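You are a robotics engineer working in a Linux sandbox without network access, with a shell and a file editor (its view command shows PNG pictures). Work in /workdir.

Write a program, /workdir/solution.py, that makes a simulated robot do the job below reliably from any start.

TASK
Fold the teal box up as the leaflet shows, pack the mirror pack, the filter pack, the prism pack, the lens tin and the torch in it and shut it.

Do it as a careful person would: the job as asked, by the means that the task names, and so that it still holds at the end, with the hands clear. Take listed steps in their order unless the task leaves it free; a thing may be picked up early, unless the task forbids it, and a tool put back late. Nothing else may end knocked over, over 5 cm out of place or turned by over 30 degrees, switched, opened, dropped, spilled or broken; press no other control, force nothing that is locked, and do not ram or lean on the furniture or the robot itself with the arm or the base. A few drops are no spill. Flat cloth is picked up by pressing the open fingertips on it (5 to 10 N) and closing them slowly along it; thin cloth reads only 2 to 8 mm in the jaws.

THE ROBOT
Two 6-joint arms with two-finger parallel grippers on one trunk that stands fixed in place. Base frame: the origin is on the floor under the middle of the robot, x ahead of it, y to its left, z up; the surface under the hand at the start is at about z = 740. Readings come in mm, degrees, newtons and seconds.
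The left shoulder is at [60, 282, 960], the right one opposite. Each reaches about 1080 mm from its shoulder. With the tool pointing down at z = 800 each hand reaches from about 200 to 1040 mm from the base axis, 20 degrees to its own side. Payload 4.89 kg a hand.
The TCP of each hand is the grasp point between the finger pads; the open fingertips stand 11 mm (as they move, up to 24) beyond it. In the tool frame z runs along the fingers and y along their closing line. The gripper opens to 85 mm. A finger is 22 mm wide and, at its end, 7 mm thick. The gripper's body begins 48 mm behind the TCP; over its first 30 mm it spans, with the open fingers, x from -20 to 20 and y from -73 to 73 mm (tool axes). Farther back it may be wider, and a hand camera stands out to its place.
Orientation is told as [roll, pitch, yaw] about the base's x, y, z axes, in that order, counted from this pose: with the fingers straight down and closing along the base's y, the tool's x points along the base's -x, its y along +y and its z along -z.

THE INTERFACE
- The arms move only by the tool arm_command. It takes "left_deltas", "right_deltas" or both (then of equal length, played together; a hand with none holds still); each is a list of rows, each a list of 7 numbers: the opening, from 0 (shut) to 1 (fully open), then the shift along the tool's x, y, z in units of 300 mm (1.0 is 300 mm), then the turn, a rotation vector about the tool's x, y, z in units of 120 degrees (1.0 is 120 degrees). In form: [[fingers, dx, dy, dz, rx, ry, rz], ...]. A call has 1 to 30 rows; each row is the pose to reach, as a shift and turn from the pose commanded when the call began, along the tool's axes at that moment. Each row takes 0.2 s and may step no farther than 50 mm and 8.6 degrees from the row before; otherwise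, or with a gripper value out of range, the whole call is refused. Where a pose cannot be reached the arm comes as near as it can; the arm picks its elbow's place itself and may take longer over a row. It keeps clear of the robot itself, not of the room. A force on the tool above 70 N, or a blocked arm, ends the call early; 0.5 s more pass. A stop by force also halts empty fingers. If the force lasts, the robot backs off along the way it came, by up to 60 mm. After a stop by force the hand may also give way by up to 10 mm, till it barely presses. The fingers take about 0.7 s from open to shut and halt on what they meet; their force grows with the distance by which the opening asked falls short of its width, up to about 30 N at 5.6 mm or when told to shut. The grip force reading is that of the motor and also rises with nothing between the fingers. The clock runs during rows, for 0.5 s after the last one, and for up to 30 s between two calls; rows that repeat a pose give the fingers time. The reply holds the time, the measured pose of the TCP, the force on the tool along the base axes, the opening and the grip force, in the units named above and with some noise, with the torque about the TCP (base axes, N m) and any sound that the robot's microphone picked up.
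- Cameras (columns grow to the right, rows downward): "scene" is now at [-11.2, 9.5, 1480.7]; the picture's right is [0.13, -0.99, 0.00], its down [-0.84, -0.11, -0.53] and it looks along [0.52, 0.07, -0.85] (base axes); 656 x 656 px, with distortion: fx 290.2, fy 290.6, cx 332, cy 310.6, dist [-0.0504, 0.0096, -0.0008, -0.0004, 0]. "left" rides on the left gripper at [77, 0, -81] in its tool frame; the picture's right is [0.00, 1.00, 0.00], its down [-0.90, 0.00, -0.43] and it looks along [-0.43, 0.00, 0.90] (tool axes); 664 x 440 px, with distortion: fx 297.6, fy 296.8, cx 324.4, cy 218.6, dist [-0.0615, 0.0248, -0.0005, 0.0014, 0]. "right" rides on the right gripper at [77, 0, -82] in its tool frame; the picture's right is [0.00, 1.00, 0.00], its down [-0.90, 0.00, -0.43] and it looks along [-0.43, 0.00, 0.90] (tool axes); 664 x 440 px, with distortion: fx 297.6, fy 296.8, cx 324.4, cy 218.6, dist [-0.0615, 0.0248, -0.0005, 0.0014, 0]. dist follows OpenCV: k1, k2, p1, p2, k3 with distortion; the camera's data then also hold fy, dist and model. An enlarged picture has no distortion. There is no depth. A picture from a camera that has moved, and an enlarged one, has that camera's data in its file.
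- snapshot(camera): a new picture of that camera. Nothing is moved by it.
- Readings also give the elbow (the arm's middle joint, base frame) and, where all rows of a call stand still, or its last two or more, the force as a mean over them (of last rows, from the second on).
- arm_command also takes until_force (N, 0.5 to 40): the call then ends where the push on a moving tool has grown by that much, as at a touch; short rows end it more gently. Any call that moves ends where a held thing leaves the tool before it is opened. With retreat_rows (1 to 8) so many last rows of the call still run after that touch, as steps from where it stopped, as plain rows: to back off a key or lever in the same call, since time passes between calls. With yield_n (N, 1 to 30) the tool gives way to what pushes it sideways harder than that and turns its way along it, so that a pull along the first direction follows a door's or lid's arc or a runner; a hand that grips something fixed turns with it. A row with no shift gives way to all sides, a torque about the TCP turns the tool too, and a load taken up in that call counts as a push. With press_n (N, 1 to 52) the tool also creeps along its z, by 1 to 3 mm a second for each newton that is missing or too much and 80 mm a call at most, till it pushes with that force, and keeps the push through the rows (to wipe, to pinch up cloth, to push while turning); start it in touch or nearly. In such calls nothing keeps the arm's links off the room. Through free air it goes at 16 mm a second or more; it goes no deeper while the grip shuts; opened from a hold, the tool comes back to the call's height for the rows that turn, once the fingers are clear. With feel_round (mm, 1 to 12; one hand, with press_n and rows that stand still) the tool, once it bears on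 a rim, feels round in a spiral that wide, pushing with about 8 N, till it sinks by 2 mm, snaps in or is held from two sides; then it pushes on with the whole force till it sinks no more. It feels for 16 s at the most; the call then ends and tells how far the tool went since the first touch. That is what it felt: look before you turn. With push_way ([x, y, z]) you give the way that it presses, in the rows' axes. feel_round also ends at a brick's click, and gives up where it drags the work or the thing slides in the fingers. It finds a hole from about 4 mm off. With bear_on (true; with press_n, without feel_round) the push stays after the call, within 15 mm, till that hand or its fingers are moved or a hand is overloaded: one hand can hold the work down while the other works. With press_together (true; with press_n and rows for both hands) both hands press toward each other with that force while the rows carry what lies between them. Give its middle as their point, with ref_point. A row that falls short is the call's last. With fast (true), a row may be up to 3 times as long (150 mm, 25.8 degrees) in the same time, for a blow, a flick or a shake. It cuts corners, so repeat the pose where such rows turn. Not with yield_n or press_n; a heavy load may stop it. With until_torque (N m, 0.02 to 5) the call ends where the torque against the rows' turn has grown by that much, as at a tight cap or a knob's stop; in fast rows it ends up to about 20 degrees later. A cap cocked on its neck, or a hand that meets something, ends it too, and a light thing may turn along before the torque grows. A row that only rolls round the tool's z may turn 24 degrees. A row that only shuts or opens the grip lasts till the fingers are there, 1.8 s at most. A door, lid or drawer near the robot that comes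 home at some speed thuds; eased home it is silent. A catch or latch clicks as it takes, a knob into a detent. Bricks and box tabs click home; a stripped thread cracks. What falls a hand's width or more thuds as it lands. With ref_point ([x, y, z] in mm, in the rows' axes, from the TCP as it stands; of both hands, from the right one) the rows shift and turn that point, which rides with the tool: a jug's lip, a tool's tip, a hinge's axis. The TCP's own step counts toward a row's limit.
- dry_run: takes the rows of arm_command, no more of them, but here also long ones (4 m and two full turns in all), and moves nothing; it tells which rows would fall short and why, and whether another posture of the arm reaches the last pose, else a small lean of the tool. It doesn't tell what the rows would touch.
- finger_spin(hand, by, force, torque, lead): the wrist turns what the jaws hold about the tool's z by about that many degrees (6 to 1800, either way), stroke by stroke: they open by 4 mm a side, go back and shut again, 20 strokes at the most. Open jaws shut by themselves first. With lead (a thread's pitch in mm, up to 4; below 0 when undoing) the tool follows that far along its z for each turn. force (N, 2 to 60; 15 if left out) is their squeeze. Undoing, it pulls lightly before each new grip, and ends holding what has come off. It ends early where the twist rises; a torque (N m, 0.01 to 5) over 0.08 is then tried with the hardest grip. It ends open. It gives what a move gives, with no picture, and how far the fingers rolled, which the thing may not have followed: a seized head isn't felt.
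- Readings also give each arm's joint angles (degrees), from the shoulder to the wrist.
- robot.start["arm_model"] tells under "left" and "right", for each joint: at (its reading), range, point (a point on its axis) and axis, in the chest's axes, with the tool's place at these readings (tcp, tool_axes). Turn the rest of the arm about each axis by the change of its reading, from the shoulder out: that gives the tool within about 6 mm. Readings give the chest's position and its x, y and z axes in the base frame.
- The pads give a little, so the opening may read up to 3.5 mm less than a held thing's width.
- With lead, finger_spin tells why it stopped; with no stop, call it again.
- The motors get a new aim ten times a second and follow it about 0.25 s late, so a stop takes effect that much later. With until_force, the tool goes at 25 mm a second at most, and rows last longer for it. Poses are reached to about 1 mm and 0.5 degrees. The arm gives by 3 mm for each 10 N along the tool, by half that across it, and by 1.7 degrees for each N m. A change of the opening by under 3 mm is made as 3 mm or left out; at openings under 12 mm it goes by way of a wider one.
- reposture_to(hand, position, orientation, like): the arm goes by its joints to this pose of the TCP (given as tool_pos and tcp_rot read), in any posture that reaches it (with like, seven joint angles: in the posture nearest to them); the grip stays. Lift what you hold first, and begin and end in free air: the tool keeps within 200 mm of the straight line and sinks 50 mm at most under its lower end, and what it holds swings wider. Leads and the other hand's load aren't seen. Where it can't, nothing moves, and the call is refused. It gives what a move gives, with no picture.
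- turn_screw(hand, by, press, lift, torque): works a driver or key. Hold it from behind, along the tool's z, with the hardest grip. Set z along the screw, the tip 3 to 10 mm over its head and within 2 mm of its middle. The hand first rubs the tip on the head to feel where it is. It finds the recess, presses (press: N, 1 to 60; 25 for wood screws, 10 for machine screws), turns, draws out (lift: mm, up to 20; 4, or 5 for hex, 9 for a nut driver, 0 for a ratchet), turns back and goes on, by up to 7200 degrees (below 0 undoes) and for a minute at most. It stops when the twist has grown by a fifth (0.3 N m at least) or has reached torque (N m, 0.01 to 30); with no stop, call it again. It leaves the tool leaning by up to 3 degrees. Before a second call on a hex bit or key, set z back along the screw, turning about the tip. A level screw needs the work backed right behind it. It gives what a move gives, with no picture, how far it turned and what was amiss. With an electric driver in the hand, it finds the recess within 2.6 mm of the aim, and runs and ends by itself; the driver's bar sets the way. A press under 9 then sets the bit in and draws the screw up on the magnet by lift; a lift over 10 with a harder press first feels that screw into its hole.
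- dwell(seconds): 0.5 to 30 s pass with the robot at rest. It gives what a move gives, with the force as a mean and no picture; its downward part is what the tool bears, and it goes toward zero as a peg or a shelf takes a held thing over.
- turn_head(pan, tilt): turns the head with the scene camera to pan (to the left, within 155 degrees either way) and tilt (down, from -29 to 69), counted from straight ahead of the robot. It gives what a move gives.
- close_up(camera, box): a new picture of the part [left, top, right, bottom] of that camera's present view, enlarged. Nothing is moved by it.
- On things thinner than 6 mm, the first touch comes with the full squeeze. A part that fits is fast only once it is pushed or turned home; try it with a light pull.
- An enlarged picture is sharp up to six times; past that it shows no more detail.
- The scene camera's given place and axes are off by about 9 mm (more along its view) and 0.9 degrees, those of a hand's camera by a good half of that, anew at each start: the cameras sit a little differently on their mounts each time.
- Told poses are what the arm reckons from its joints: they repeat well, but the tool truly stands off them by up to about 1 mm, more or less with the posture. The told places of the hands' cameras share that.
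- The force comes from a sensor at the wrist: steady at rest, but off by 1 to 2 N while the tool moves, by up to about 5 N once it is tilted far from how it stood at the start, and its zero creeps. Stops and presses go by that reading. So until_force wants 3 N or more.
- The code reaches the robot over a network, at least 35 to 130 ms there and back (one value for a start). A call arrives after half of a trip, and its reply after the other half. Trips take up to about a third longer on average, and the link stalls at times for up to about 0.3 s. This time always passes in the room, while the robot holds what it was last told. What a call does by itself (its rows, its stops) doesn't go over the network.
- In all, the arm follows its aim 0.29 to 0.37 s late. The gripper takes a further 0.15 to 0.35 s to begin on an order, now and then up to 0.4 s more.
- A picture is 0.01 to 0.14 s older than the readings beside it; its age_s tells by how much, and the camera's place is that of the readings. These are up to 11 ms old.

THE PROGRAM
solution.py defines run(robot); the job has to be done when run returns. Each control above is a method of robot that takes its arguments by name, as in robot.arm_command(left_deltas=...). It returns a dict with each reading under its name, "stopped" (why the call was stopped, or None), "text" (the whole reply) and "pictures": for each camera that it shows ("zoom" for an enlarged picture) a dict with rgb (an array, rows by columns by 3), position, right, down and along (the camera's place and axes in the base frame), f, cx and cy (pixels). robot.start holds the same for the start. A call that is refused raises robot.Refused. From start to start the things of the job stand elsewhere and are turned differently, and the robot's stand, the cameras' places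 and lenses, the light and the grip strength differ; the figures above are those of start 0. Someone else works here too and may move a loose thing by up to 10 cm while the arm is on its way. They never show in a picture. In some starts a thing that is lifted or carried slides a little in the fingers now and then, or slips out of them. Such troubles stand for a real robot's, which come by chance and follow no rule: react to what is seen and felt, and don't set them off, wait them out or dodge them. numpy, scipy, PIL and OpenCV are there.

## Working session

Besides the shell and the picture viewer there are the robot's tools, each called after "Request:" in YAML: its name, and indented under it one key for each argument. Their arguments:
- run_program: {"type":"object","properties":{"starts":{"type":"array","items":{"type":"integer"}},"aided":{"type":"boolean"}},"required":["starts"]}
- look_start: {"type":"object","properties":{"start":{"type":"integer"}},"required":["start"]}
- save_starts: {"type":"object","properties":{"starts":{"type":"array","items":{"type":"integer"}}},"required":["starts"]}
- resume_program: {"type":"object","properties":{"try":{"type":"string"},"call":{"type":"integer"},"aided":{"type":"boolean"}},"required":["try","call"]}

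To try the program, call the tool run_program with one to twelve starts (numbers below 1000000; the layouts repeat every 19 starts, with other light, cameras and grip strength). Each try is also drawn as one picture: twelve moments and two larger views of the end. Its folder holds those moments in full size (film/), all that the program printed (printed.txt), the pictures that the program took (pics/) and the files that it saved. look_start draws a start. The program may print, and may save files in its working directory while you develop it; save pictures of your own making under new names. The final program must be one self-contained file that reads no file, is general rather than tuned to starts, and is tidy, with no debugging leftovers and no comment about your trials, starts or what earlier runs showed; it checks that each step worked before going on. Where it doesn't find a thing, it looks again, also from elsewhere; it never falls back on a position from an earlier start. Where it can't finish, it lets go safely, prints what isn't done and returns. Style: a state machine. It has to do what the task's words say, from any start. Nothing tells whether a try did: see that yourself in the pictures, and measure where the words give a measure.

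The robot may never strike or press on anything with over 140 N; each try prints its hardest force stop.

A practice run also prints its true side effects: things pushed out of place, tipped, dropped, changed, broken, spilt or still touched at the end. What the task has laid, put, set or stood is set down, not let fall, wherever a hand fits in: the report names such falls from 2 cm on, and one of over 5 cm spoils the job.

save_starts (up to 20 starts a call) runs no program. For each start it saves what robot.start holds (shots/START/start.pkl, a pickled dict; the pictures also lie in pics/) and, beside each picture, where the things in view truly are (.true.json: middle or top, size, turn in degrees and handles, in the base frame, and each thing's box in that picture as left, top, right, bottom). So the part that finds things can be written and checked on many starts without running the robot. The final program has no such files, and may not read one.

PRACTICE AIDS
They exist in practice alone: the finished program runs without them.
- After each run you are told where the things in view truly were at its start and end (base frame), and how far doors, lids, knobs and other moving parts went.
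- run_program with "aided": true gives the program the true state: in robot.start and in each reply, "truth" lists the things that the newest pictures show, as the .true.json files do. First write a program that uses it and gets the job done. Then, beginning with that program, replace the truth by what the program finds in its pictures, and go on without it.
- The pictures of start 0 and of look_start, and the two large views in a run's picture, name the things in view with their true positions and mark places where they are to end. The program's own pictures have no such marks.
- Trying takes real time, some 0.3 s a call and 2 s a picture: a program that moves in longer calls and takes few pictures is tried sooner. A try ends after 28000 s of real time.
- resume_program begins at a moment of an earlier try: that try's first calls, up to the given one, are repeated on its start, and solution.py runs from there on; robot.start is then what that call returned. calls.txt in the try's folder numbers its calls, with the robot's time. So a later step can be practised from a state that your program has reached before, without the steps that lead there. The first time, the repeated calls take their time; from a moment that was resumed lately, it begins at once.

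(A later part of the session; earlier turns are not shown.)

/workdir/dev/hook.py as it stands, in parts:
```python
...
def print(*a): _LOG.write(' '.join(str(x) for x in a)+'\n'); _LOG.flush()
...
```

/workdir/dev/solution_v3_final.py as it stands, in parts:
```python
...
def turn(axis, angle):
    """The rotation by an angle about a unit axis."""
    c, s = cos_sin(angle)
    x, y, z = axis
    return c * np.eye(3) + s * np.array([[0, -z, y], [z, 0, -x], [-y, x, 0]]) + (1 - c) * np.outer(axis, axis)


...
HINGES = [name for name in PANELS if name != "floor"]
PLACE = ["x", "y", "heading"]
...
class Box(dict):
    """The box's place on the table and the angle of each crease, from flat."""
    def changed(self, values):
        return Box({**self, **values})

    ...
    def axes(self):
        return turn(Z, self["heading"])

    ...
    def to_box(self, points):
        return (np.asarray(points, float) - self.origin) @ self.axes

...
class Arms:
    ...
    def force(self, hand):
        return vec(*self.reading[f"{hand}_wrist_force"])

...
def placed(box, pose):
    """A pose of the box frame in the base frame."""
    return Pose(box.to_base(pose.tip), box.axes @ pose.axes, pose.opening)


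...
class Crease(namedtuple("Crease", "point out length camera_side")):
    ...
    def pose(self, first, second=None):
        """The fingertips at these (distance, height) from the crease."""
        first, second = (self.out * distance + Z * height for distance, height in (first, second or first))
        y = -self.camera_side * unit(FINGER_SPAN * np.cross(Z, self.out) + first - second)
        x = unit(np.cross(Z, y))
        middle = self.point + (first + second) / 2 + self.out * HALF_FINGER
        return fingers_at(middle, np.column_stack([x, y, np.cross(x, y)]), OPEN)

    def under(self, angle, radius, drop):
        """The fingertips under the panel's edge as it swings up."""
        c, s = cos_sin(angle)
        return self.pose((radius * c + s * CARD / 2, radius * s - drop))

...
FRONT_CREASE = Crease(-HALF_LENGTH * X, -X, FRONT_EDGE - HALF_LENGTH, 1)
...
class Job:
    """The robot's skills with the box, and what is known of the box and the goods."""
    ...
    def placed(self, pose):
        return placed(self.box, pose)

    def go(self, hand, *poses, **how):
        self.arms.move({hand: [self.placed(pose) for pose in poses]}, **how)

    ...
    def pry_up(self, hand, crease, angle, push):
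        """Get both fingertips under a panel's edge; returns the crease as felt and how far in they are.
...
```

```bash
cd /workdir && cat dev/build.py && cat dev/hook.py && ls runs | tail -20 && sed -n 150,260p runs/076_start270/calls.txt
```

```text
"""build.py final | dev [override] | resume RUN CALL STATE [override]"""
import sys,glob,pickle,numpy as np,py_compile
src=''.join(open(f).read() for f in sorted(glob.glob('/workdir/dev/final/[0-9]*.py')))
if sys.argv[1]!='final':
    R=None
    if sys.argv[1]=='resume':
        D=pickle.load(open(glob.glob(f'/workdir/runs/{sys.argv[2]}')[0]+'/data.pkl','rb')); d=[d for d in D if d['call']==int(sys.argv[3])][0]
        R=dict(only='only' in sys.argv,call=d['call'],state=sys.argv[4],box={k:float(v) for k,v in {**d['after'],**{k:v for k,v in d['truth'].items() if abs(v-d['after'][k])>3}}.items()},mounts={h:[float(x) for x in m] for h,m in d['mounts'].items()},packed=list(d['packed']))
    src+=open('/workdir/dev/hook.py').read().replace('__OVERRIDE__',str('override' in sys.argv)).replace('__RESUME__',repr(R)).replace('__SCEN__',__import__('os').environ.get('SCEN','{}'))
open('/workdir/solution.py','w').write(src); py_compile.compile('/workdir/solution.py',doraise=True); print(len(src.splitlines()),'lines')

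# ================= DEV HOOK (not part of the final program) =================
import builtins, pickle, time, traceback
_LOG=open('log.txt','w')
def print(*a): _LOG.write(' '.join(str(x) for x in a)+'\n'); _LOG.flush()
OVERRIDE=__OVERRIDE__; VERBOSE=True; RESUME=__RESUME__
_KEYS=('t:','left_','right_','chest','head pan','left joints allow','right joints allow')
_REN={'left lid wing':'left wing','right lid wing':'right wing','lid flap':'flap'}
_AB=lambda n:''.join(w[0] for w in n.split()) if ' ' in n else n
_fm=lambda v:','.join(f'{x:.1f}' for x in v)
class _Spy:
    def __init__(s,r): s._r=r; s.start=r.start; s.Refused=r.Refused; s.n=RESUME['call'] if RESUME else 0; s.T={}; s.things={}; s.job=None; s.t=0; s.take(r.start)
    def take(s,r):
        s.t=r.get('t',s.t); s.fresh={}
        for t in r.get('truth') or []:
            n=t['name']; s.things[n]=t
            if n=='teal box': s.T.update(x=t['centre'][0],y=t['centre'][1],heading=wrap(t['yaw']+90))
            elif 'now' in t: k=_REN.get(n[9:],n[9:]); s.T[k]=s.fresh[k]=t['now']
    def __getattr__(s,name):
        def call(**kw):
            r=getattr(s._r,name)(**kw); s.n+=1; s.take(r)
            for p in r.get('pictures',{}).values(): p['n']=s.n
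            x=' / '.join(l for l in r['text'].split('\n') if l.strip() and not l.startswith(_KEYS))
            if name in('arm_command','dwell') and s.job and s.job.box:
                b=s.job.box; o=f'    #{s.n} {s.t:.0f}s'
                for h in HANDS:
                    F=vec(*r[h+'_wrist_force'])
                    if h+'_deltas' in kw or np.linalg.norm(F)>3:
                        R=Rotation.from_euler('xyz',r[h+'_tcp_rot'],degrees=True).as_matrix()@DOWN
                        o+=f" {h[0].upper() if h+'_deltas' in kw else h[0]} {_fm(b.to_box(r[h+'_tool_pos']+TIP*R[:,2]))} F {_fm(F@b.axes)} g{r[h+'_opening']:.0f}/{r[h+'_finger_force']:.0f} |"
                o+=' '+' '.join(f'{_AB(k)}={s.fresh[k]:.0f}' for k in s.job.expected if k in s.fresh)
                o+=f" @{s.T.get('x',0):.0f},{s.T.get('y',0):.0f}"
                print(o+(' !! '+x[:130] if x else ''))
            elif name=='dry_run': print(f'    #{s.n} dry_run',x[:300])
            return r
        return call
_DATA=[]
def _pack(views): return [(v.camera,{k:x for k,x in v.picture.items() if k!='rgb'}) for v in views]
def _truth(job): return Box({**job.box,**job.robot.T})
def _diff(job,keys):
    T=job.robot.T
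    return ' '.join(f"{_AB(k)}={job.box[k]:.1f}"+(f"({job.box[k]-T[k]:+.1f})" if k in T else '') for k in keys)
_seen=[]
_view=Job.view
def view(job,camera):
    v=_view(job,camera); _seen.append(v); return v
Job.view=view
def _record(job,kind,before,expected):
    _DATA.append(dict(kind=kind,before=dict(before or {}),expected=expected,after=dict(job.box or {}),truth=dict(job.robot.T),things=dict(job.robot.things),views=_pack(_seen),mounts=dict(job.mounts),call=job.robot.n,
        packed=set(job.packed),poses={h:tuple(p) for h,p in job.arms.pose.items()}))
    pickle.dump(_DATA,open('data.pkl','wb'))
def _wrap(name):
    f=getattr(Job,name)
    def g(job,*a):
        before,expected=job.box,dict(job.expected); _seen.clear(); t0=time.process_time()
        try: return f(job,*a)
        except Trouble as e:
            if not (OVERRIDE and job.robot.T and name in('inspect','confirm')): raise
            print('  OVERRIDDEN',e); job.box=_truth(job) if name=='inspect' else job.box; job.expected={} if name=='inspect' else job.expected
        finally:
            _record(job,name,before,expected)
            if job.box:
                T=job.robot.T; off=[k for k in job.box if k in T and abs(job.box[k]-T[k])>(2 if k in PLACE else 6 if k in('front wall','wall top','inner wall') or 'ear' in k else 4)]
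                keys=PLACE+[k for k in HINGES if k in expected and name=='inspect' or k in off and name=='inspect']
                print(f'  {name.upper()} #{job.robot.n} {job.robot.t:.0f}s cpu{time.process_time()-t0:.1f}',_diff(job,keys),'agree',_fm([100*agreement([v],job.box).mean() for v in _seen if v.camera!='scene']),
                      'OFF '+','.join(map(_AB,off)) if off and name=='inspect' else '',sorted(k[:4] for k in job.packed) if job.packed and name=='inspect' else '',list(job.astray) or '')
                if name=='find_blank': print('  mounts',{h:_fm(m) for h,m in job.mounts.items()})
                if OVERRIDE and name=='inspect': job.box=job.box.changed({k:T[k] for k in off})
    g.__name__=name; setattr(Job,name,g)
for _n in ('inspect','confirm','find_blank'): _wrap(_n)
RULES[State.FIND_BLANK]=RULES[State.FIND_BLANK]._replace(action=Job.find_blank)
_find_good=find_good; _JOB=[]
def find_good(view,good,near,reach):
    r=_find_good(view,good,near,reach); n=[k for k in GOODS if GOODS[k].spot==good.spot][0]; t=_JOB[0].robot.things.get(n) if _JOB else None
    if reach!=75 or r and np.abs(r.middle-near).max()<80: print(('    # ' if reach==75 else '')+f"  GOOD {n} pic{view.picture.get('n')} reach {reach}:",r and (_fm(r.middle),r.heading and round(float(r.heading),1),'' if r.good==GOODS[n] else 'SIDE'),'truth',t and (t['centre'],t['yaw']))
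    return r
_attempt=attempt
def attempt(job,action,*a):
    if action.__name__!='inspect': print(f'== {action.__name__} {a or ""} #{job.robot.n} {job.robot.t:.0f}s')
    return _attempt(job,action,*a)
_init=Job.__init__
def init(job,robot):
    _init(job,robot); robot.job=job; _JOB.append(job)
    if RESUME:
        job.box=Box(RESUME['box']); job.mounts={h:np.array(m) for h,m in RESUME['mounts'].items()}; job.packed=set(RESUME['packed']); job.efforts.update(job.packed)
        job.table_views=[job.view('left')]
        for st in [s for s in State if s.name!=RESUME['state']] if RESUME['only'] else list(State)[:[s.name for s in State].index(RESUME['state'])]: RULES[st]=RULES[st]._replace(is_done=lambda job:True)
Job.__init__=init
_run=run
def run(robot):
    try: _run(_Spy(robot))
    except Exception: print(traceback.format_exc())
    L=open('log.txt').read().splitlines()
    builtins.print(' '.join(l.split()[1] for l in L if l.startswith('== '))[:0],L[-1][:200])

SCEN=__SCEN__
_aim=Job.aim_at_spot
def aim_at_spot(job,good,hold):
    spot=_aim(job,good,hold); n=[k for k in GOODS if GOODS[k].spot==good.spot][0]
    if not SCEN.get(n): return spot
    v,w,*rest=SCEN[n].pop(0); u=rest[1] if len(rest)>1 else CROSSING
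    job.carry(at_height(job.arms.pose['right'],TABLE+hold+60))
    p=job.placed(Pose(vec(u,v,hold+60),upright(rest[0] if rest else 0),0.0)); job.carry(p)
    if w<60: job.carry(at_height(p,TABLE+hold+w))
    job.arms.grip('right',job.arms.opening('right')+12); job.arms.rise('right',TABLE+130); job.arms.wait(1); job.view('right')
    t=job.robot.things[n]; print('DROPPED:',n,v,w,'->',_fm(job.box.to_box(t['centre'])),{k:x for k,x in t.items() if k not in('name','centre','box')},'pic',job.robot.n)
    raise Trouble('released')
Job.aim_at_spot=aim_at_spot
_find_good2=find_good
def find_good(view,good,near,reach):
    r=_find_good2(view,good,near,reach); n=[k for k in GOODS if GOODS[k].spot==good.spot][0]
    if _JOB and SCEN:
        _GD.append(dict(n=view.picture.get('n'),camera=view.camera,pic={k:x for k,x in view.picture.items() if k!='rgb'},mounts=dict(_JOB[0].mounts),name=n,near=near,reach=reach,truth=_JOB[0].robot.things.get(n),box=dict(_JOB[0].box)))
        pickle.dump(_GD,open('goods.pkl','wb'))
    return r
_GD=[]
075_start253
075_start254
075_start255
075_start256
075_start257
075_start258
075_start259
076_start260
076_start261
076_start262
076_start263
076_start264
076_start265
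076_start266
076_start267
076_start268
076_start269
076_start270
076_start271
077_start270
150 390.6 s arm_command
151 391.9 s arm_command
152 392.0 s snapshot
153 393.5 s arm_command
154 395.2 s arm_command
155 396.4 s arm_command
156 398.3 s arm_command
157 399.9 s arm_command
158 401.0 s arm_command
159 402.7 s arm_command
160 405.3 s arm_command
161 407.6 s arm_command
162 412.3 s arm_command
163 415.1 s arm_command
164 418.8 s arm_command
165 429.4 s dwell
166 433.5 s arm_command
167 435.1 s arm_command
168 438.2 s arm_command
169 440.7 s arm_command
170 442.7 s arm_command
171 442.9 s snapshot
172 446.5 s arm_command
173 446.6 s snapshot
174 451.2 s arm_command
175 454.3 s arm_command
176 458.4 s arm_command
177 459.8 s arm_command
178 459.9 s snapshot
179 461.5 s arm_command
180 463.2 s arm_command
181 464.5 s arm_command
182 466.4 s arm_command
183 468.0 s arm_command
184 469.1 s arm_command
185 470.9 s arm_command
186 473.4 s arm_command
187 475.8 s arm_command
188 480.5 s arm_command
189 483.2 s arm_command
190 486.9 s arm_command
191 497.6 s dwell
192 502.4 s arm_command
193 503.9 s arm_command
194 507.1 s arm_command
195 509.6 s arm_command
196 511.5 s arm_command
197 511.7 s snapshot
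198 515.3 s arm_command
199 515.4 s snapshot
200 519.9 s arm_command
201 523.2 s arm_command
202 527.4 s arm_command
203 528.7 s arm_command
204 528.9 s snapshot
205 530.3 s arm_command
206 532.1 s arm_command
207 533.2 s arm_command
208 535.2 s arm_command
209 536.7 s arm_command
210 537.9 s arm_command
211 539.6 s arm_command
212 542.1 s arm_command
213 544.5 s arm_command
214 549.2 s arm_command
215 551.9 s arm_command
216 555.7 s arm_command
217 566.3 s dwell
218 570.3 s arm_command
219 571.8 s arm_command
220 575.1 s arm_command
221 577.6 s arm_command
222 579.6 s arm_command
223 579.7 s snapshot
224 583.3 s arm_command
225 583.4 s snapshot
226 587.9 s arm_command
227 591.1 s arm_command
228 595.2 s arm_command
229 596.6 s arm_command
230 596.7 s snapshot
231 598.2 s arm_command
232 600.0 s arm_command
233 601.1 s arm_command
234 603.1 s arm_command
235 604.4 s arm_command
236 606.2 s arm_command
237 608.7 s arm_command
238 611.0 s arm_command
239 615.8 s arm_command
240 618.5 s arm_command
241 622.3 s arm_command
242 632.9 s dwell
243 636.8 s arm_command
244 638.4 s arm_command
245 641.5 s arm_command
246 644.1 s arm_command
247 646.0 s arm_command
248 646.2 s snapshot
249 649.8 s arm_command
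250 649.9 s snapshot
251 655.0 s arm_command
252 657.9 s arm_command
253 662.0 s arm_command
254 663.4 s arm_command
255 663.5 s snapshot
256 665.1 s arm_command
257 666.7 s arm_command
258 668.4 s arm_command
259 670.3 s arm_command
260 672.0 s arm_command
```

```bash
cd /workdir && sed -n 120,150p runs/076_start270/calls.txt; ls runs/076_start270 runs/076_start270/pics | head -120; grep -n "raise_front_wall" -A32 runs/077_start270/log.txt | head -60
```

```text
120 294.9 s snapshot
121 299.8 s arm_command
122 300.7 s arm_command
123 305.4 s arm_command
124 306.6 s arm_command
125 317.2 s dwell
126 319.1 s arm_command
127 320.7 s arm_command
128 324.0 s arm_command
129 328.7 s arm_command
130 330.1 s arm_command
131 340.7 s dwell
132 342.8 s arm_command
133 344.6 s arm_command
134 349.3 s arm_command
135 352.3 s arm_command
136 354.2 s arm_command
137 357.8 s dwell
138 359.7 s arm_command
139 361.3 s arm_command
140 364.8 s arm_command
141 366.9 s arm_command
142 369.6 s arm_command
143 371.1 s arm_command
144 374.7 s arm_command
145 374.8 s snapshot
146 378.3 s arm_command
147 378.5 s snapshot
148 383.3 s arm_command
149 386.4 s arm_command
150 390.6 s arm_command
runs/076_start270:
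calls.txt
film
film.png
pics
printed.txt
solution.py

runs/076_start270/pics:
000_left.json
000_left.png
000_right.json
000_right.png
000_scene.json
000_scene.png
001_scene.json
001_scene.png
006_left.json
006_left.png
008_left.json
008_left.png
012_left.json
012_left.png
017_right.json
017_right.png
020_right.json
020_right.png
022_right.json
022_right.png
034_right.json
034_right.png
057_left.json
057_left.png
060_left.json
060_left.png
062_left.json
062_left.png
074_left.json
074_left.png
076_left.json
076_left.png
083_left.json
083_left.png
107_left.json
107_left.png
109_left.json
109_left.png
115_right.json
115_right.png
143_left.json
143_left.png
146_left.json
146_left.png
151_left.json
151_left.png
180_left.json
180_left.png
182_left.json
182_left.png
188_right.json
188_right.png
209_left.json
209_left.png
211_left.json
211_left.png
217_right.json
217_right.png
238_left.json
238_left.png
240_left.json
240_left.png
245_right.json
245_right.png
266_left.json
266_left.png
268_left.json
268_left.png
274_right.json
274_right.png
293_left.json
293_left.png
295_left.json
295_left.png
300_right.json
300_right.png
337_left.json
337_left.png
339_left.json
339_left.png
341_left.json
341_left.png
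351_left.json
351_left.png
353_left.json
353_left.png
358_left.json
358_left.png
377_left.json
377_left.png
379_left.json
379_left.png
385_left.json
385_left.png
401_left.json
401_left.png
403_left.json
403_left.png
408_left.json
408_left.png
425_left.json
425_left.png
427_left.json
427_left.png
432_left.json
432_left.png
450_left.json
450_left.png
452_left.json
452_left.png
457_left.json
144:== raise_front_wall  #147 380s
145-    #148 385s L 34.8,30.0,67.0 F 0.7,-0.4,-0.3 g0/18 | fw=0 wt=0 @518,289
146-    #149 388s R -212.0,-0.2,117.3 F 0.0,1.7,0.5 g85/0 | fw=0 wt=0 iw=-0 @518,289
147-    #150 392s L 35.7,29.8,7.5 F 0.7,0.4,0.7 g0/13 | fw=0 wt=0 iw=-0 @518,289 !! stopped in row 17 (left hand): the force on the tool changed by as much as was asked; the commanded pose now lies on the row's lin
148-    #151 394s L 35.5,29.9,7.1 F -5.9,-1.7,28.4 g0/13 | fw=0 wt=0 iw=-0 @518,289
149-  CONFIRM #152 394s cpu0.1 x=517.1(-0.9) y=289.0(+0.0) heading=0.4(+0.4) agree 94.1   
150-    #153 395s l 35.6,29.9,7.1 F -6.4,-2.6,30.2 g0/13 | R -212.5,0.1,-0.3 F -0.1,1.9,1.7 g85/0 | fw=0 wt=0 iw=-0 @518,289
151-    #154 397s l 35.7,30.0,7.1 F -6.0,-1.7,29.0 g0/13 | R -212.8,-0.6,-12.7 F -0.1,2.1,1.9 g85/0 | fw=0 wt=0 iw=-0 @518,289 !! stopped in row 5 (right hand): the force on the tool changed by as much as was asked; the commanded pose now lies on the row's lin
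152-    #155 398s l 35.7,30.0,7.1 F -6.1,-1.9,29.0 g0/13 | R -214.4,0.1,-12.1 F -0.3,2.3,2.3 g85/0 | fw=0 wt=0 iw=-0 @518,289
153-    #156 400s l 35.8,30.0,7.0 F -5.3,-1.5,28.4 g0/13 | R -208.5,0.3,-12.3 F -5.4,1.6,4.1 g85/1 | fw=-0 wt=-0 iw=-0 @519,289
154-    #157 401s l 36.0,30.1,7.0 F -4.4,-1.3,28.3 g0/13 | R -208.1,0.3,-12.2 F -6.5,1.5,4.1 g85/1 | fw=-0 wt=-0 iw=-0 @519,289
155-    #158 403s l 36.5,30.2,6.5 F -3.6,-2.0,30.6 g0/13 | R -207.1,-1.2,-10.2 F -5.6,1.7,1.7 g85/1 | fw=2 wt=1 iw=1 @519,289
156-    #159 406s l 36.7,30.3,6.5 F -2.9,-1.9,30.4 g0/12 | R -206.7,-0.5,-10.3 F -4.0,3.3,0.8 g85/1 | fw=2 wt=1 iw=1 @520,289
157-    #160 408s l 36.8,30.3,6.5 F -2.5,-1.6,30.3 g0/13 | R -203.7,-0.6,-12.6 F -5.5,0.9,1.5 g85/0 | fw=2 wt=1 iw=1 @520,289
158-    #161 413s l 37.0,30.4,6.5 F -2.2,-1.5,30.1 g0/13 | R -160.0,-0.2,62.8 F -3.7,2.2,3.6 g85/1 | fw=40 wt=14 iw=13 @520,289
159-    #162 415s l 37.2,30.6,6.8 F -2.1,-1.4,30.3 g0/13 | R -103.9,-0.2,76.1 F -2.0,1.7,1.8 g85/0 | fw=82 wt=8 iw=7 @520,289
160-    #163 419s l 37.2,30.6,6.8 F -2.0,-1.5,30.2 g0/13 | R -57.4,0.4,40.9 F 0.0,1.7,4.9 g85/1 | fw=90 wt=74 iw=13 @520,289
161-    #164 430s l 37.3,30.6,6.8 F -1.6,-1.3,30.1 g0/13 | r -57.7,0.7,40.0 F 0.1,2.2,4.5 g85/1 | fw=90 wt=78 iw=11 @520,289
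162-    #165 435s l 37.4,30.7,6.8 F -1.6,-1.3,30.1 g0/14 | R -167.4,-0.3,106.9 F 0.2,1.4,0.3 g85/0 | fw=51 wt=45 iw=2 @520,289
163-    #166 436s l 37.4,30.7,6.8 F -1.4,-1.3,30.2 g0/13 | R -167.3,0.2,129.6 F -0.3,1.8,0.8 g85/0 | fw=51 wt=45 iw=2 @520,289
164-    #167 439s l 37.4,30.7,6.8 F -1.5,-1.1,30.0 g0/14 | R -78.0,-349.4,188.5 F -0.2,1.1,0.7 g85/0 | fw=51 wt=45 @520,289
165-    #168 442s L 34.9,30.4,229.0 F 1.4,0.2,-0.4 g0/19 | wt=45 iw=2 @520,289
166-    #169 444s L 116.6,24.3,239.7 F 0.5,0.8,-0.2 g85/0 | iw=2 @520,289
167-    #171 447s L -6.2,-0.1,239.6 F 1.1,0.8,0.2 g85/0 | fw=51 wt=45 iw=2 @520,289
168-  INSPECT #172 447s cpu0.5 x=518.9(-1.1) y=289.0(+0.0) heading=0.8(-0.2) fw=51.4(+0.7) wt=30.8(-13.8) iw=16.4(+14.9) agree 75.7,81.6 OFF wt,iw  
169-== roll_front_wall  #172 447s
170-    #173 453s L 34.9,29.1,66.9 F 0.8,-0.4,0.0 g0/18 | fw=51 wt=45 iw=2 @520,289
171-    #174 455s R -129.7,-29.8,168.8 F -0.3,1.3,1.3 g85/0 | fw=51 wt=45 iw=2 @520,289
172-    #175 460s L 35.1,29.2,7.5 F 0.8,0.7,1.2 g0/14 | fw=51 wt=45 iw=2 @520,289 !! stopped in row 17 (left hand): the force on the tool changed by as much as was asked; the commanded pose now lies on the row's lin
173-    #176 461s L 35.3,29.3,6.7 F -6.7,-1.7,31.4 g0/13 | fw=51 wt=45 iw=2 @520,289
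174-  CONFIRM #177 461s cpu0.1 x=518.9(-1.1) y=289.0(+0.0) heading=0.8(-0.2) agree 42.2   
175-    #178 463s l 35.4,29.4,6.7 F -7.3,-2.0,35.2 g0/13 | R -170.5,-10.0,74.3 F -0.1,1.5,1.4 g60/0 | fw=51 wt=45 iw=2 @520,289
176-    #179 464s l 35.5,29.4,6.7 F -7.3,-1.9,35.4 g0/13 | R -130.6,-10.0,76.6 F -1.1,1.5,0.6 g60/0 | fw=67 wt=48 iw=2 @520,289
```

```bash
cd /workdir && cat > solution.py <<'EOF'
import numpy as np
def run(robot):
    s=robot.start
    print({k:np.round(s[k],1).tolist() for k in ('t','right_tool_pos','right_tcp_rot','right_wrist_force','right_moment','left_tool_pos','left_wrist_force')})
    r=robot.snapshot(camera='right')
    for t in r.get('truth') or []:
        if t['name']=='teal box': print(t['name'],t['centre'],t['yaw'])
        elif 'now' in t and ('wall' in t['name']): print(t['name'],t['now'])
    robot.close_up(camera='right',box=[120,200,540,440])
    robot.snapshot(camera='left')
EOF
```

```text
(no output)
```

Request:
resume_program:
  try: "076_start270"
  call: 156
  aided: true

```text
start 270: the program ran to its end; ended at 399 s after 3 calls; force stops 0; side effects: kit box is still touched; kit box inner is still touched; picture: runs/078_start270/film.png
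truly, at the start (base frame, mm): teal box middle [391.0, 214.0, 741.0], turned -69.0 degrees; mirror pack middle [332.0, -196.0, 753.0], turned 121.0 degrees; teal box inside top [392.0, 214.0, 743.0], turned -69.0 degrees; filter pack middle [285.0, -119.0, 752.0], turned 121.0 degrees; prism pack middle [404.0, -151.0, 755.0], turned 121.0 degrees; lens tin middle [358.0, -75.0, 753.0], turned 121.0 degrees; torch middle [454.0, -69.0, 753.0], turned 121.0 degrees; blue cloth middle [611.0, -359.0, 766.0], its own corners [[733.0, -355.0, 745.0], [625.0, -395.0, 745.0], [490.0, -385.0, 764.0], [623.0, -365.0, 792.0]], 20% lying open; teal box right lid wing middle [641.0, 204.0, 741.0], turned to 0.0 degrees (shut 90.0, open 0.0); teal box right back ear middle [538.0, 153.0, 741.0], turned to 0.0 degrees (shut 90.0, open 0.0); grey tray middle [635.0, -385.0, 752.0], turned 180.0 degrees; teal box lid middle [601.0, 296.0, 741.0], turned to 0.0 degrees (shut 90.0, open 0.0); teal box back wall middle [499.0, 256.0, 741.0], turned to -0.0 degrees (shut 90.0, open 0.0); kit box leaflet middle [885.0, -165.0, 873.0], turned -90.0 degrees; teal box lid flap middle [700.0, 335.0, 741.0], turned to 0.0 degrees (shut 90.0, open 0.0); teal box right side middle [431.0, 111.0, 741.0], turned to 0.0 degrees (shut 90.0, open 0.0)
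truly, at the end (base frame, mm): teal box middle [519.0, 288.0, 741.0], turned -90.0 degrees; torch middle [454.0, -69.0, 753.0], turned 121.0 degrees; teal box inner wall middle [349.0, 288.0, 742.0], turned to -0.0 degrees (shut 90.0, open 0.0); teal box left back ear middle [609.0, 349.0, 766.0], turned to 86.6 degrees (shut 90.0, open 0.0); teal box left side middle [519.0, 376.0, 766.0], turned to 88.3 degrees (shut 90.0, open 0.0); teal box wall top middle [376.0, 288.0, 742.0], turned to 0.0 degrees (shut 90.0, open 0.0); teal box back wall middle [635.0, 289.0, 741.0], turned to 0.2 degrees (shut 90.0, open 0.0); teal box front wall middle [404.0, 288.0, 742.0], turned to 0.0 degrees (shut 90.0, open 0.0); teal box right back ear middle [609.0, 228.0, 767.0], turned to 86.4 degrees (shut 90.0, open 0.0); teal box left front ear middle [426.0, 346.0, 766.0], turned to 79.9 degrees (shut 90.0, open 0.0); teal box right front ear middle [426.0, 229.0, 767.0], turned to 80.2 degrees (shut 90.0, open 0.0); teal box right side middle [520.0, 201.0, 766.0], turned to 87.5 degrees (shut 90.0, open 0.0); teal box lid middle [746.0, 289.0, 742.0], turned to -0.1 degrees (shut 90.0, open 0.0); teal box left lid wing middle [748.0, 390.0, 742.0], turned to 0.1 degrees (shut 90.0, open 0.0); teal box right lid wing middle [749.0, 189.0, 742.0], turned to 0.0 degrees (shut 90.0, open 0.0); teal box lid flap middle [852.0, 290.0, 742.0], turned to 0.0 degrees (shut 90.0, open 0.0)
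truly, parts that move: teal box right lid wing turns from 90 (shut) to 0 (open) degrees: 0 at the start, 0 to 0 on the way, 0 at the end; teal box right back ear turns from 90 (shut) to 0 (open) degrees: 0 at the start, -27.9 to 145.3 on the way, 86.4 at the end; teal box lid turns from 90 (shut) to 0 (open) degrees: 0 at the start, -0.1 to 0 on the way, -0.1 at the end; teal box back wall turns from 90 (shut) to 0 (open) degrees: -0 at the start, -0 to 0.2 on the way, 0.2 at the end; teal box lid flap turns from 90 (shut) to 0 (open) degrees: 0 at the start, 0 to 0 on the way, 0 at the end; teal box right side turns from 90 (shut) to 0 (open) degrees: 0 at the start, 0 to 146.5 on the way, 87.5 at the end; teal box right front ear turns from 90 (shut) to 0 (open) degrees: -0 at the start, -27.9 to 135.4 on the way, 80.2 at the end; teal box left back ear turns from 90 (shut) to 0 (open) degrees: 0 at the start, -33.2 to 145.7 on the way, 86.6 at the end
{'t': 398.3, 'right_tool_pos': [309.3, 288.2, 751.7], 'right_tcp_rot': [0.7, 0.0, 4.4], 'right_wrist_force': [-1.8, 1.2, 3.2], 'right_moment': [-0.3, -0.0, -0.1], 'left_tool_pos': [557.3, 328.6, 768.6], 'left_wrist_force': [-5.4, -2.5, 28.5]}
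teal box [519.0, 288.0, 741.0] -90.0
teal box inner wall -0.0
teal box wall top 0.0
teal box back wall 0.2
teal box front wall 0.0
```

Request:
resume_program:
  try: "076_start270"
  call: 159
  aided: true

```text
start 270: the program ran to its end; ended at 403 s after 3 calls; force stops 0; side effects: kit box is still touched; kit box inner is still touched; picture: runs/079_start270/film.png
truly, at the start (base frame, mm): teal box middle [391.0, 214.0, 741.0], turned -69.0 degrees; mirror pack middle [332.0, -196.0, 753.0], turned 121.0 degrees; teal box inside top [392.0, 214.0, 743.0], turned -69.0 degrees; filter pack middle [285.0, -119.0, 752.0], turned 121.0 degrees; prism pack middle [404.0, -151.0, 755.0], turned 121.0 degrees; lens tin middle [358.0, -75.0, 753.0], turned 121.0 degrees; torch middle [454.0, -69.0, 753.0], turned 121.0 degrees; blue cloth middle [611.0, -359.0, 766.0], its own corners [[733.0, -355.0, 745.0], [625.0, -395.0, 745.0], [490.0, -385.0, 764.0], [623.0, -365.0, 792.0]], 20% lying open; teal box right lid wing middle [641.0, 204.0, 741.0], turned to 0.0 degrees (shut 90.0, open 0.0); teal box right back ear middle [538.0, 153.0, 741.0], turned to 0.0 degrees (shut 90.0, open 0.0); grey tray middle [635.0, -385.0, 752.0], turned 180.0 degrees; teal box lid middle [601.0, 296.0, 741.0], turned to 0.0 degrees (shut 90.0, open 0.0); teal box back wall middle [499.0, 256.0, 741.0], turned to -0.0 degrees (shut 90.0, open 0.0); kit box leaflet middle [885.0, -165.0, 873.0], turned -90.0 degrees; teal box lid flap middle [700.0, 335.0, 741.0], turned to 0.0 degrees (shut 90.0, open 0.0); teal box right side middle [431.0, 111.0, 741.0], turned to 0.0 degrees (shut 90.0, open 0.0)
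truly, at the end (base frame, mm): teal box middle [521.0, 288.0, 741.0], turned -90.0 degrees; torch middle [454.0, -69.0, 753.0], turned 121.0 degrees; teal box inner wall middle [351.0, 287.0, 746.0], turned to 0.7 degrees (shut 90.0, open 0.0); teal box left back ear middle [610.0, 349.0, 766.0], turned to 86.6 degrees (shut 90.0, open 0.0); teal box left side middle [520.0, 376.0, 766.0], turned to 88.3 degrees (shut 90.0, open 0.0); teal box wall top middle [378.0, 287.0, 744.0], turned to 1.0 degrees (shut 90.0, open 0.0); teal box back wall middle [636.0, 289.0, 741.0], turned to 0.2 degrees (shut 90.0, open 0.0); teal box front wall middle [405.0, 288.0, 743.0], turned to 2.5 degrees (shut 90.0, open 0.0); teal box right back ear middle [611.0, 229.0, 767.0], turned to 86.4 degrees (shut 90.0, open 0.0); teal box left front ear middle [427.0, 346.0, 766.0], turned to 79.9 degrees (shut 90.0, open 0.0); teal box right front ear middle [428.0, 229.0, 767.0], turned to 80.2 degrees (shut 90.0, open 0.0); teal box right side middle [521.0, 201.0, 766.0], turned to 87.5 degrees (shut 90.0, open 0.0); teal box lid middle [747.0, 290.0, 742.0], turned to -0.1 degrees (shut 90.0, open 0.0); teal box left lid wing middle [749.0, 391.0, 742.0], turned to 0.1 degrees (shut 90.0, open 0.0); teal box right lid wing middle [751.0, 190.0, 742.0], turned to 0.0 degrees (shut 90.0, open 0.0); teal box lid flap middle [853.0, 291.0, 742.0], turned to -0.0 degrees (shut 90.0, open 0.0)
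truly, parts that move: teal box right lid wing turns from 90 (shut) to 0 (open) degrees: 0 at the start, 0 to 0 on the way, 0 at the end; teal box right back ear turns from 90 (shut) to 0 (open) degrees: 0 at the start, 0 to 86.4 on the way, 86.4 at the end; teal box lid turns from 90 (shut) to 0 (open) degrees: 0 at the start, -0.1 to 0 on the way, -0.1 at the end; teal box back wall turns from 90 (shut) to 0 (open) degrees: -0 at the start, -0 to 0.2 on the way, 0.2 at the end; teal box lid flap turns from 90 (shut) to 0 (open) degrees: 0 at the start, 0 to 0 on the way, -0 at the end; teal box right side turns from 90 (shut) to 0 (open) degrees: 0 at the start, 0 to 87.5 on the way, 87.5 at the end; teal box inner wall turns from 90 (shut) to 0 (open) degrees: -0 at the start, -0 to 0.7 on the way, 0.7 at the end; teal box left back ear turns from 90 (shut) to 0 (open) degrees: 86.6 at the start, 86.6 to 86.6 on the way, 86.6 at the end
{'t': 402.7, 'right_tool_pos': [311.3, 288.1, 754.2], 'right_tcp_rot': [-3.7, 0.2, 4.3], 'right_wrist_force': [-4.6, -0.2, 1.9], 'right_moment': [-0.2, -0.0, -0.2], 'left_tool_pos': [558.3, 328.9, 768.6], 'left_wrist_force': [-3.4, -2.6, 30.5]}
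teal box [521.0, 288.0, 741.0] -90.0
teal box inner wall 0.7
teal box wall top 1.0
teal box back wall 0.2
teal box front wall 2.5
```

Request:
resume_program:
  try: "076_start270"
  call: 160
  aided: true

```text
start 270: the program ran to its end; ended at 406 s after 3 calls; force stops 0; side effects: kit box is still touched; kit box inner is still touched; picture: runs/080_start270/film.png
truly, at the start (base frame, mm): teal box middle [391.0, 214.0, 741.0], turned -69.0 degrees; mirror pack middle [332.0, -196.0, 753.0], turned 121.0 degrees; teal box inside top [392.0, 214.0, 743.0], turned -69.0 degrees; filter pack middle [285.0, -119.0, 752.0], turned 121.0 degrees; prism pack middle [404.0, -151.0, 755.0], turned 121.0 degrees; lens tin middle [358.0, -75.0, 753.0], turned 121.0 degrees; torch middle [454.0, -69.0, 753.0], turned 121.0 degrees; blue cloth middle [611.0, -359.0, 766.0], its own corners [[733.0, -355.0, 745.0], [625.0, -395.0, 745.0], [490.0, -385.0, 764.0], [623.0, -365.0, 792.0]], 20% lying open; teal box right lid wing middle [641.0, 204.0, 741.0], turned to 0.0 degrees (shut 90.0, open 0.0); teal box right back ear middle [538.0, 153.0, 741.0], turned to 0.0 degrees (shut 90.0, open 0.0); grey tray middle [635.0, -385.0, 752.0], turned 180.0 degrees; teal box lid middle [601.0, 296.0, 741.0], turned to 0.0 degrees (shut 90.0, open 0.0); teal box back wall middle [499.0, 256.0, 741.0], turned to -0.0 degrees (shut 90.0, open 0.0); kit box leaflet middle [885.0, -165.0, 873.0], turned -90.0 degrees; teal box lid flap middle [700.0, 335.0, 741.0], turned to 0.0 degrees (shut 90.0, open 0.0); teal box right side middle [431.0, 111.0, 741.0], turned to 0.0 degrees (shut 90.0, open 0.0)
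truly, at the end (base frame, mm): teal box middle [521.0, 288.0, 741.0], turned -89.0 degrees; torch middle [454.0, -69.0, 753.0], turned 121.0 degrees; teal box inner wall middle [351.0, 287.0, 746.0], turned to 0.7 degrees (shut 90.0, open 0.0); teal box left back ear middle [610.0, 350.0, 766.0], turned to 86.6 degrees (shut 90.0, open 0.0); teal box left side middle [520.0, 376.0, 766.0], turned to 88.3 degrees (shut 90.0, open 0.0); teal box wall top middle [378.0, 287.0, 744.0], turned to 1.0 degrees (shut 90.0, open 0.0); teal box back wall middle [637.0, 290.0, 741.0], turned to 0.2 degrees (shut 90.0, open 0.0); teal box front wall middle [405.0, 287.0, 743.0], turned to 2.4 degrees (shut 90.0, open 0.0); teal box right back ear middle [611.0, 229.0, 767.0], turned to 86.4 degrees (shut 90.0, open 0.0); teal box left front ear middle [427.0, 346.0, 766.0], turned to 79.9 degrees (shut 90.0, open 0.0); teal box right front ear middle [428.0, 229.0, 767.0], turned to 80.2 degrees (shut 90.0, open 0.0); teal box right side middle [522.0, 201.0, 766.0], turned to 87.5 degrees (shut 90.0, open 0.0); teal box lid middle [747.0, 291.0, 742.0], turned to -0.1 degrees (shut 90.0, open 0.0); teal box left lid wing middle [749.0, 391.0, 742.0], turned to 0.1 degrees (shut 90.0, open 0.0); teal box right lid wing middle [751.0, 190.0, 742.0], turned to 0.0 degrees (shut 90.0, open 0.0); teal box lid flap middle [853.0, 292.0, 742.0], turned to -0.0 degrees (shut 90.0, open 0.0)
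truly, parts that move: teal box right lid wing turns from 90 (shut) to 0 (open) degrees: 0 at the start, 0 to 0 on the way, 0 at the end; teal box right back ear turns from 90 (shut) to 0 (open) degrees: 0 at the start, 0 to 86.4 on the way, 86.4 at the end; teal box lid turns from 90 (shut) to 0 (open) degrees: 0 at the start, -0.1 to 0 on the way, -0.1 at the end; teal box back wall turns from 90 (shut) to 0 (open) degrees: -0 at the start, -0 to 0.2 on the way, 0.2 at the end; teal box lid flap turns from 90 (shut) to 0 (open) degrees: 0 at the start, 0 to 0 on the way, -0 at the end; teal box right side turns from 90 (shut) to 0 (open) degrees: 0 at the start, 0 to 87.5 on the way, 87.5 at the end; teal box inner wall turns from 90 (shut) to 0 (open) degrees: -0 at the start, -0 to 0.7 on the way, 0.7 at the end; teal box left back ear turns from 90 (shut) to 0 (open) degrees: 86.6 at the start, 86.6 to 86.6 on the way, 86.6 at the end
{'t': 405.3, 'right_tool_pos': [311.4, 288.9, 754.2], 'right_tcp_rot': [-3.6, 0.3, -3.6], 'right_wrist_force': [-4.2, 3.8, 1.2], 'right_moment': [-0.2, 0.1, 0.3], 'left_tool_pos': [558.5, 329.0, 768.6], 'left_wrist_force': [-2.7, -2.8, 30.7]}
teal box [521.0, 288.0, 741.0] -89.0
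teal box inner wall 0.7
teal box wall top 1.0
teal box back wall 0.2
teal box front wall 2.4
```

Request:
resume_program:
  try: "076_start270"
  call: 161
  aided: true

```text
start 270: the program ran to its end; ended at 408 s after 3 calls; force stops 0; side effects: kit box is still touched; kit box inner is still touched; picture: runs/081_start270/film.png
truly, at the start (base frame, mm): teal box middle [391.0, 214.0, 741.0], turned -69.0 degrees; mirror pack middle [332.0, -196.0, 753.0], turned 121.0 degrees; teal box inside top [392.0, 214.0, 743.0], turned -69.0 degrees; filter pack middle [285.0, -119.0, 752.0], turned 121.0 degrees; prism pack middle [404.0, -151.0, 755.0], turned 121.0 degrees; lens tin middle [358.0, -75.0, 753.0], turned 121.0 degrees; torch middle [454.0, -69.0, 753.0], turned 121.0 degrees; blue cloth middle [611.0, -359.0, 766.0], its own corners [[733.0, -355.0, 745.0], [625.0, -395.0, 745.0], [490.0, -385.0, 764.0], [623.0, -365.0, 792.0]], 20% lying open; teal box right lid wing middle [641.0, 204.0, 741.0], turned to 0.0 degrees (shut 90.0, open 0.0); teal box right back ear middle [538.0, 153.0, 741.0], turned to 0.0 degrees (shut 90.0, open 0.0); grey tray middle [635.0, -385.0, 752.0], turned 180.0 degrees; teal box lid middle [601.0, 296.0, 741.0], turned to 0.0 degrees (shut 90.0, open 0.0); teal box back wall middle [499.0, 256.0, 741.0], turned to -0.0 degrees (shut 90.0, open 0.0); kit box leaflet middle [885.0, -165.0, 873.0], turned -90.0 degrees; teal box lid flap middle [700.0, 335.0, 741.0], turned to 0.0 degrees (shut 90.0, open 0.0); teal box right side middle [431.0, 111.0, 741.0], turned to 0.0 degrees (shut 90.0, open 0.0)
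truly, at the end (base frame, mm): teal box middle [521.0, 289.0, 741.0], turned -89.0 degrees; torch middle [454.0, -69.0, 753.0], turned 121.0 degrees; teal box inner wall middle [351.0, 287.0, 746.0], turned to 0.7 degrees (shut 90.0, open 0.0); teal box left back ear middle [610.0, 350.0, 766.0], turned to 86.6 degrees (shut 90.0, open 0.0); teal box left side middle [520.0, 376.0, 766.0], turned to 88.3 degrees (shut 90.0, open 0.0); teal box wall top middle [378.0, 287.0, 744.0], turned to 1.0 degrees (shut 90.0, open 0.0); teal box front wall middle [405.0, 287.0, 743.0], turned to 2.4 degrees (shut 90.0, open 0.0); teal box back wall middle [637.0, 290.0, 741.0], turned to 0.2 degrees (shut 90.0, open 0.0); teal box right back ear middle [612.0, 229.0, 767.0], turned to 86.4 degrees (shut 90.0, open 0.0); teal box left front ear middle [427.0, 346.0, 766.0], turned to 79.9 degrees (shut 90.0, open 0.0); teal box right front ear middle [429.0, 229.0, 767.0], turned to 80.2 degrees (shut 90.0, open 0.0); teal box right side middle [522.0, 201.0, 766.0], turned to 87.5 degrees (shut 90.0, open 0.0); teal box lid middle [747.0, 291.0, 742.0], turned to -0.1 degrees (shut 90.0, open 0.0); teal box left lid wing middle [750.0, 391.0, 742.0], turned to 0.1 degrees (shut 90.0, open 0.0); teal box right lid wing middle [752.0, 190.0, 742.0], turned to 0.0 degrees (shut 90.0, open 0.0); teal box lid flap middle [853.0, 292.0, 742.0], turned to -0.0 degrees (shut 90.0, open 0.0)
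truly, parts that move: teal box right lid wing turns from 90 (shut) to 0 (open) degrees: 0 at the start, 0 to 0 on the way, 0 at the end; teal box right back ear turns from 90 (shut) to 0 (open) degrees: 0 at the start, 0 to 86.4 on the way, 86.4 at the end; teal box lid turns from 90 (shut) to 0 (open) degrees: 0 at the start, -0.1 to 0 on the way, -0.1 at the end; teal box back wall turns from 90 (shut) to 0 (open) degrees: -0 at the start, -0 to 0.2 on the way, 0.2 at the end; teal box lid flap turns from 90 (shut) to 0 (open) degrees: 0 at the start, 0 to 0 on the way, -0 at the end; teal box right side turns from 90 (shut) to 0 (open) degrees: 0 at the start, 0 to 87.5 on the way, 87.5 at the end; teal box inner wall turns from 90 (shut) to 0 (open) degrees: -0 at the start, -0 to 0.7 on the way, 0.7 at the end; teal box left back ear turns from 90 (shut) to 0 (open) degrees: 86.6 at the start, 86.6 to 86.6 on the way, 86.6 at the end
{'t': 407.6, 'right_tool_pos': [314.8, 287.7, 751.3], 'right_tcp_rot': [0.0, 0.2, 0.5], 'right_wrist_force': [-3.6, 1.2, 1.9], 'right_moment': [-0.2, 0.1, 0.1], 'left_tool_pos': [558.7, 329.0, 768.6], 'left_wrist_force': [-2.4, -2.6, 30.3]}
teal box [521.0, 289.0, 741.0] -89.0
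teal box inner wall 0.7
teal box wall top 1.0
teal box front wall 2.4
teal box back wall 0.2
```

```bash
cd /workdir && cat > dev/probe_front.py <<'EOF'

def run(robot):
    job = Job(robot)
    hover = FRONT_CREASE.pose((110, 130))
    now = job.arms.pose["right"]
    R = now.axes @ hover.axes.T
    heading = np.degrees(np.arctan2(R[1, 0], R[0, 0]))
    o = now.tip - turn(Z, heading) @ hover.tip
    job.box = Box(dict.fromkeys(PLACE + HINGES, 0.0)).changed({"x": o[0], "y": o[1], "heading": heading})
    job.arms.pose["right"] = job.placed(hover)
    def show(tag):
        r = robot.snapshot(camera="right")
        T = {t["name"]: t for t in r["truth"]}
        print(tag, np.round(job.arms.force("right"), 1), T.get("teal box", {}).get("centre"), [T.get("teal box " + k, {}).get("now") for k in ("front wall", "wall top", "inner wall")])
    print("believed", np.round(o, 1), round(heading, 1))
    crease, radius = job.pry_up("right", FRONT_CREASE, 0, 8)
    print("radius", round(radius, 1)); show("pried")
    angles = (6, 10, 14, 18, 22, 28, 34, 40, 50, 60, 70, 80, 90)
    end = crease.length - 2 if __OLD__ else min(radius + 1.5, crease.length - 2)
    radii = np.interp(angles, (6, 22), (radius, end))
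    way = [crease.under(a, r, 6 + a / 12) for a, r in zip(angles, radii)]
    for a, b in ((0, 3), (3, 5), (5, 8), (8, 13)):
        job.go("right", *way[a:b], step=6); show(angles[b - 1])
EOF
cat dev/solution_v3_final.py > solution.py; sed 's/__OLD__/True/' dev/probe_front.py >> solution.py
```

```text
(no output)
```

Request:
resume_program:
  try: "076_start270"
  call: 152
  aided: true

```text
start 270: the program ran to its end; ended at 417 s after 18 calls; force stops 0; side effects: kit box is still touched; kit box inner is still touched; picture: runs/082_start270/film.png
truly, at the start (base frame, mm): teal box middle [391.0, 214.0, 741.0], turned -69.0 degrees; mirror pack middle [332.0, -196.0, 753.0], turned 121.0 degrees; teal box inside top [392.0, 214.0, 743.0], turned -69.0 degrees; filter pack middle [285.0, -119.0, 752.0], turned 121.0 degrees; prism pack middle [404.0, -151.0, 755.0], turned 121.0 degrees; lens tin middle [358.0, -75.0, 753.0], turned 121.0 degrees; torch middle [454.0, -69.0, 753.0], turned 121.0 degrees; blue cloth middle [611.0, -359.0, 766.0], its own corners [[733.0, -355.0, 745.0], [625.0, -395.0, 745.0], [490.0, -385.0, 764.0], [623.0, -365.0, 792.0]], 20% lying open; teal box right lid wing middle [641.0, 204.0, 741.0], turned to 0.0 degrees (shut 90.0, open 0.0); teal box right back ear middle [538.0, 153.0, 741.0], turned to 0.0 degrees (shut 90.0, open 0.0); grey tray middle [635.0, -385.0, 752.0], turned 180.0 degrees; teal box lid middle [601.0, 296.0, 741.0], turned to 0.0 degrees (shut 90.0, open 0.0); teal box back wall middle [499.0, 256.0, 741.0], turned to -0.0 degrees (shut 90.0, open 0.0); kit box leaflet middle [885.0, -165.0, 873.0], turned -90.0 degrees; teal box lid flap middle [700.0, 335.0, 741.0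], turned to 0.0 degrees (shut 90.0, open 0.0); teal box right side middle [431.0, 111.0, 741.0], turned to 0.0 degrees (shut 90.0, open 0.0)
truly, at the end (base frame, mm): teal box middle [521.0, 289.0, 741.0], turned -90.0 degrees; teal box inside top [523.0, 289.0, 743.0], turned -90.0 degrees; torch middle [454.0, -69.0, 753.0], turned 121.0 degrees; teal box inner wall middle [415.0, 288.0, 809.0], turned to 13.9 degrees (shut 90.0, open 0.0); teal box left back ear middle [611.0, 352.0, 768.0], turned to 86.6 degrees (shut 90.0, open 0.0); teal box wall top middle [404.0, 288.0, 785.0], turned to 47.1 degrees (shut 90.0, open 0.0); teal box left side middle [521.0, 378.0, 765.0], turned to 83.9 degrees (shut 90.0, open 0.0); teal box front wall middle [416.0, 288.0, 762.0], turned to 56.1 degrees (shut 90.0, open 0.0); teal box back wall middle [637.0, 290.0, 741.0], turned to 0.2 degrees (shut 90.0, open 0.0); teal box right front ear middle [430.0, 228.0, 769.0], turned to 83.5 degrees (shut 90.0, open 0.0); teal box right back ear middle [612.0, 227.0, 768.0], turned to 86.4 degrees (shut 90.0, open 0.0); teal box right side middle [522.0, 199.0, 766.0], turned to 83.8 degrees (shut 90.0, open 0.0); teal box lid middle [747.0, 290.0, 742.0], turned to -0.1 degrees (shut 90.0, open 0.0); teal box left lid wing middle [750.0, 391.0, 742.0], turned to 0.1 degrees (shut 90.0, open 0.0); teal box right lid wing middle [751.0, 190.0, 742.0], turned to 0.0 degrees (shut 90.0, open 0.0); teal box lid flap middle [853.0, 291.0, 742.0], turned to -0.0 degrees (shut 90.0, open 0.0)
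truly, parts that move: teal box right lid wing turns from 90 (shut) to 0 (open) degrees: 0 at the start, 0 to 0 on the way, 0 at the end; teal box right back ear turns from 90 (shut) to 0 (open) degrees: 0 at the start, -27.9 to 145.3 on the way, 86.4 at the end; teal box lid turns from 90 (shut) to 0 (open) degrees: 0 at the start, -0.1 to 0 on the way, -0.1 at the end; teal box back wall turns from 90 (shut) to 0 (open) degrees: -0 at the start, -0 to 0.2 on the way, 0.2 at the end; teal box lid flap turns from 90 (shut) to 0 (open) degrees: 0 at the start, 0 to 0 on the way, -0 at the end; teal box right side turns from 90 (shut) to 0 (open) degrees: 0 at the start, 0 to 146.5 on the way, 83.8 at the end; teal box right front ear turns from 90 (shut) to 0 (open) degrees: -0 at the start, -27.9 to 135.4 on the way, 83.5 at the end; teal box left back ear turns from 90 (shut) to 0 (open) degrees: 0 at the start, -33.2 to 145.7 on the way, 86.6 at the end
believed [516.9 288.8 740.8] 0.2
radius 97.5
pried [-6.6 -0.1  1.1] [521.0, 288.0, 741.0] [2.1, 1.0, 0.7]
14 [-2.5  1.2 -0.1] [521.0, 288.0, 741.0] [7.6, 4.3, 3.7]
22 [-1.5  1.9 -0.3] [521.0, 289.0, 741.0] [11.2, 6.2, 5.3]
40 [-4.7  0.5  2. ] [521.0, 289.0, 741.0] [21.3, 13.5, 12.3]
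90 [-2.4  2.4  3.1] [521.0, 289.0, 741.0] [56.1, 47.1, 13.9]
```

```bash
cd /workdir && cat > dev/probe_front2.py <<'EOF'

def run(robot):
    job = Job(robot)
    job.box = Box(dict.fromkeys(PLACE + HINGES, 0.0)).changed({"x": 516.9, "y": 288.8, "heading": 0.2})
    def show(tag):
        r = robot.snapshot(camera="right")
        T = {t["name"]: t for t in r["truth"]}
        print(tag, np.round(job.arms.force("right"), 1), T.get("teal box", {}).get("centre"), [T.get("teal box " + k, {}).get("now") for k in ("front wall", "wall top", "inner wall")])
    show("start")
    print(np.round(job.box.to_box(job.arms.pose["right"].tip), 1))
EOF
cat dev/solution_v3_final.py dev/probe_front2.py > solution.py
```

```text
(no output)
```

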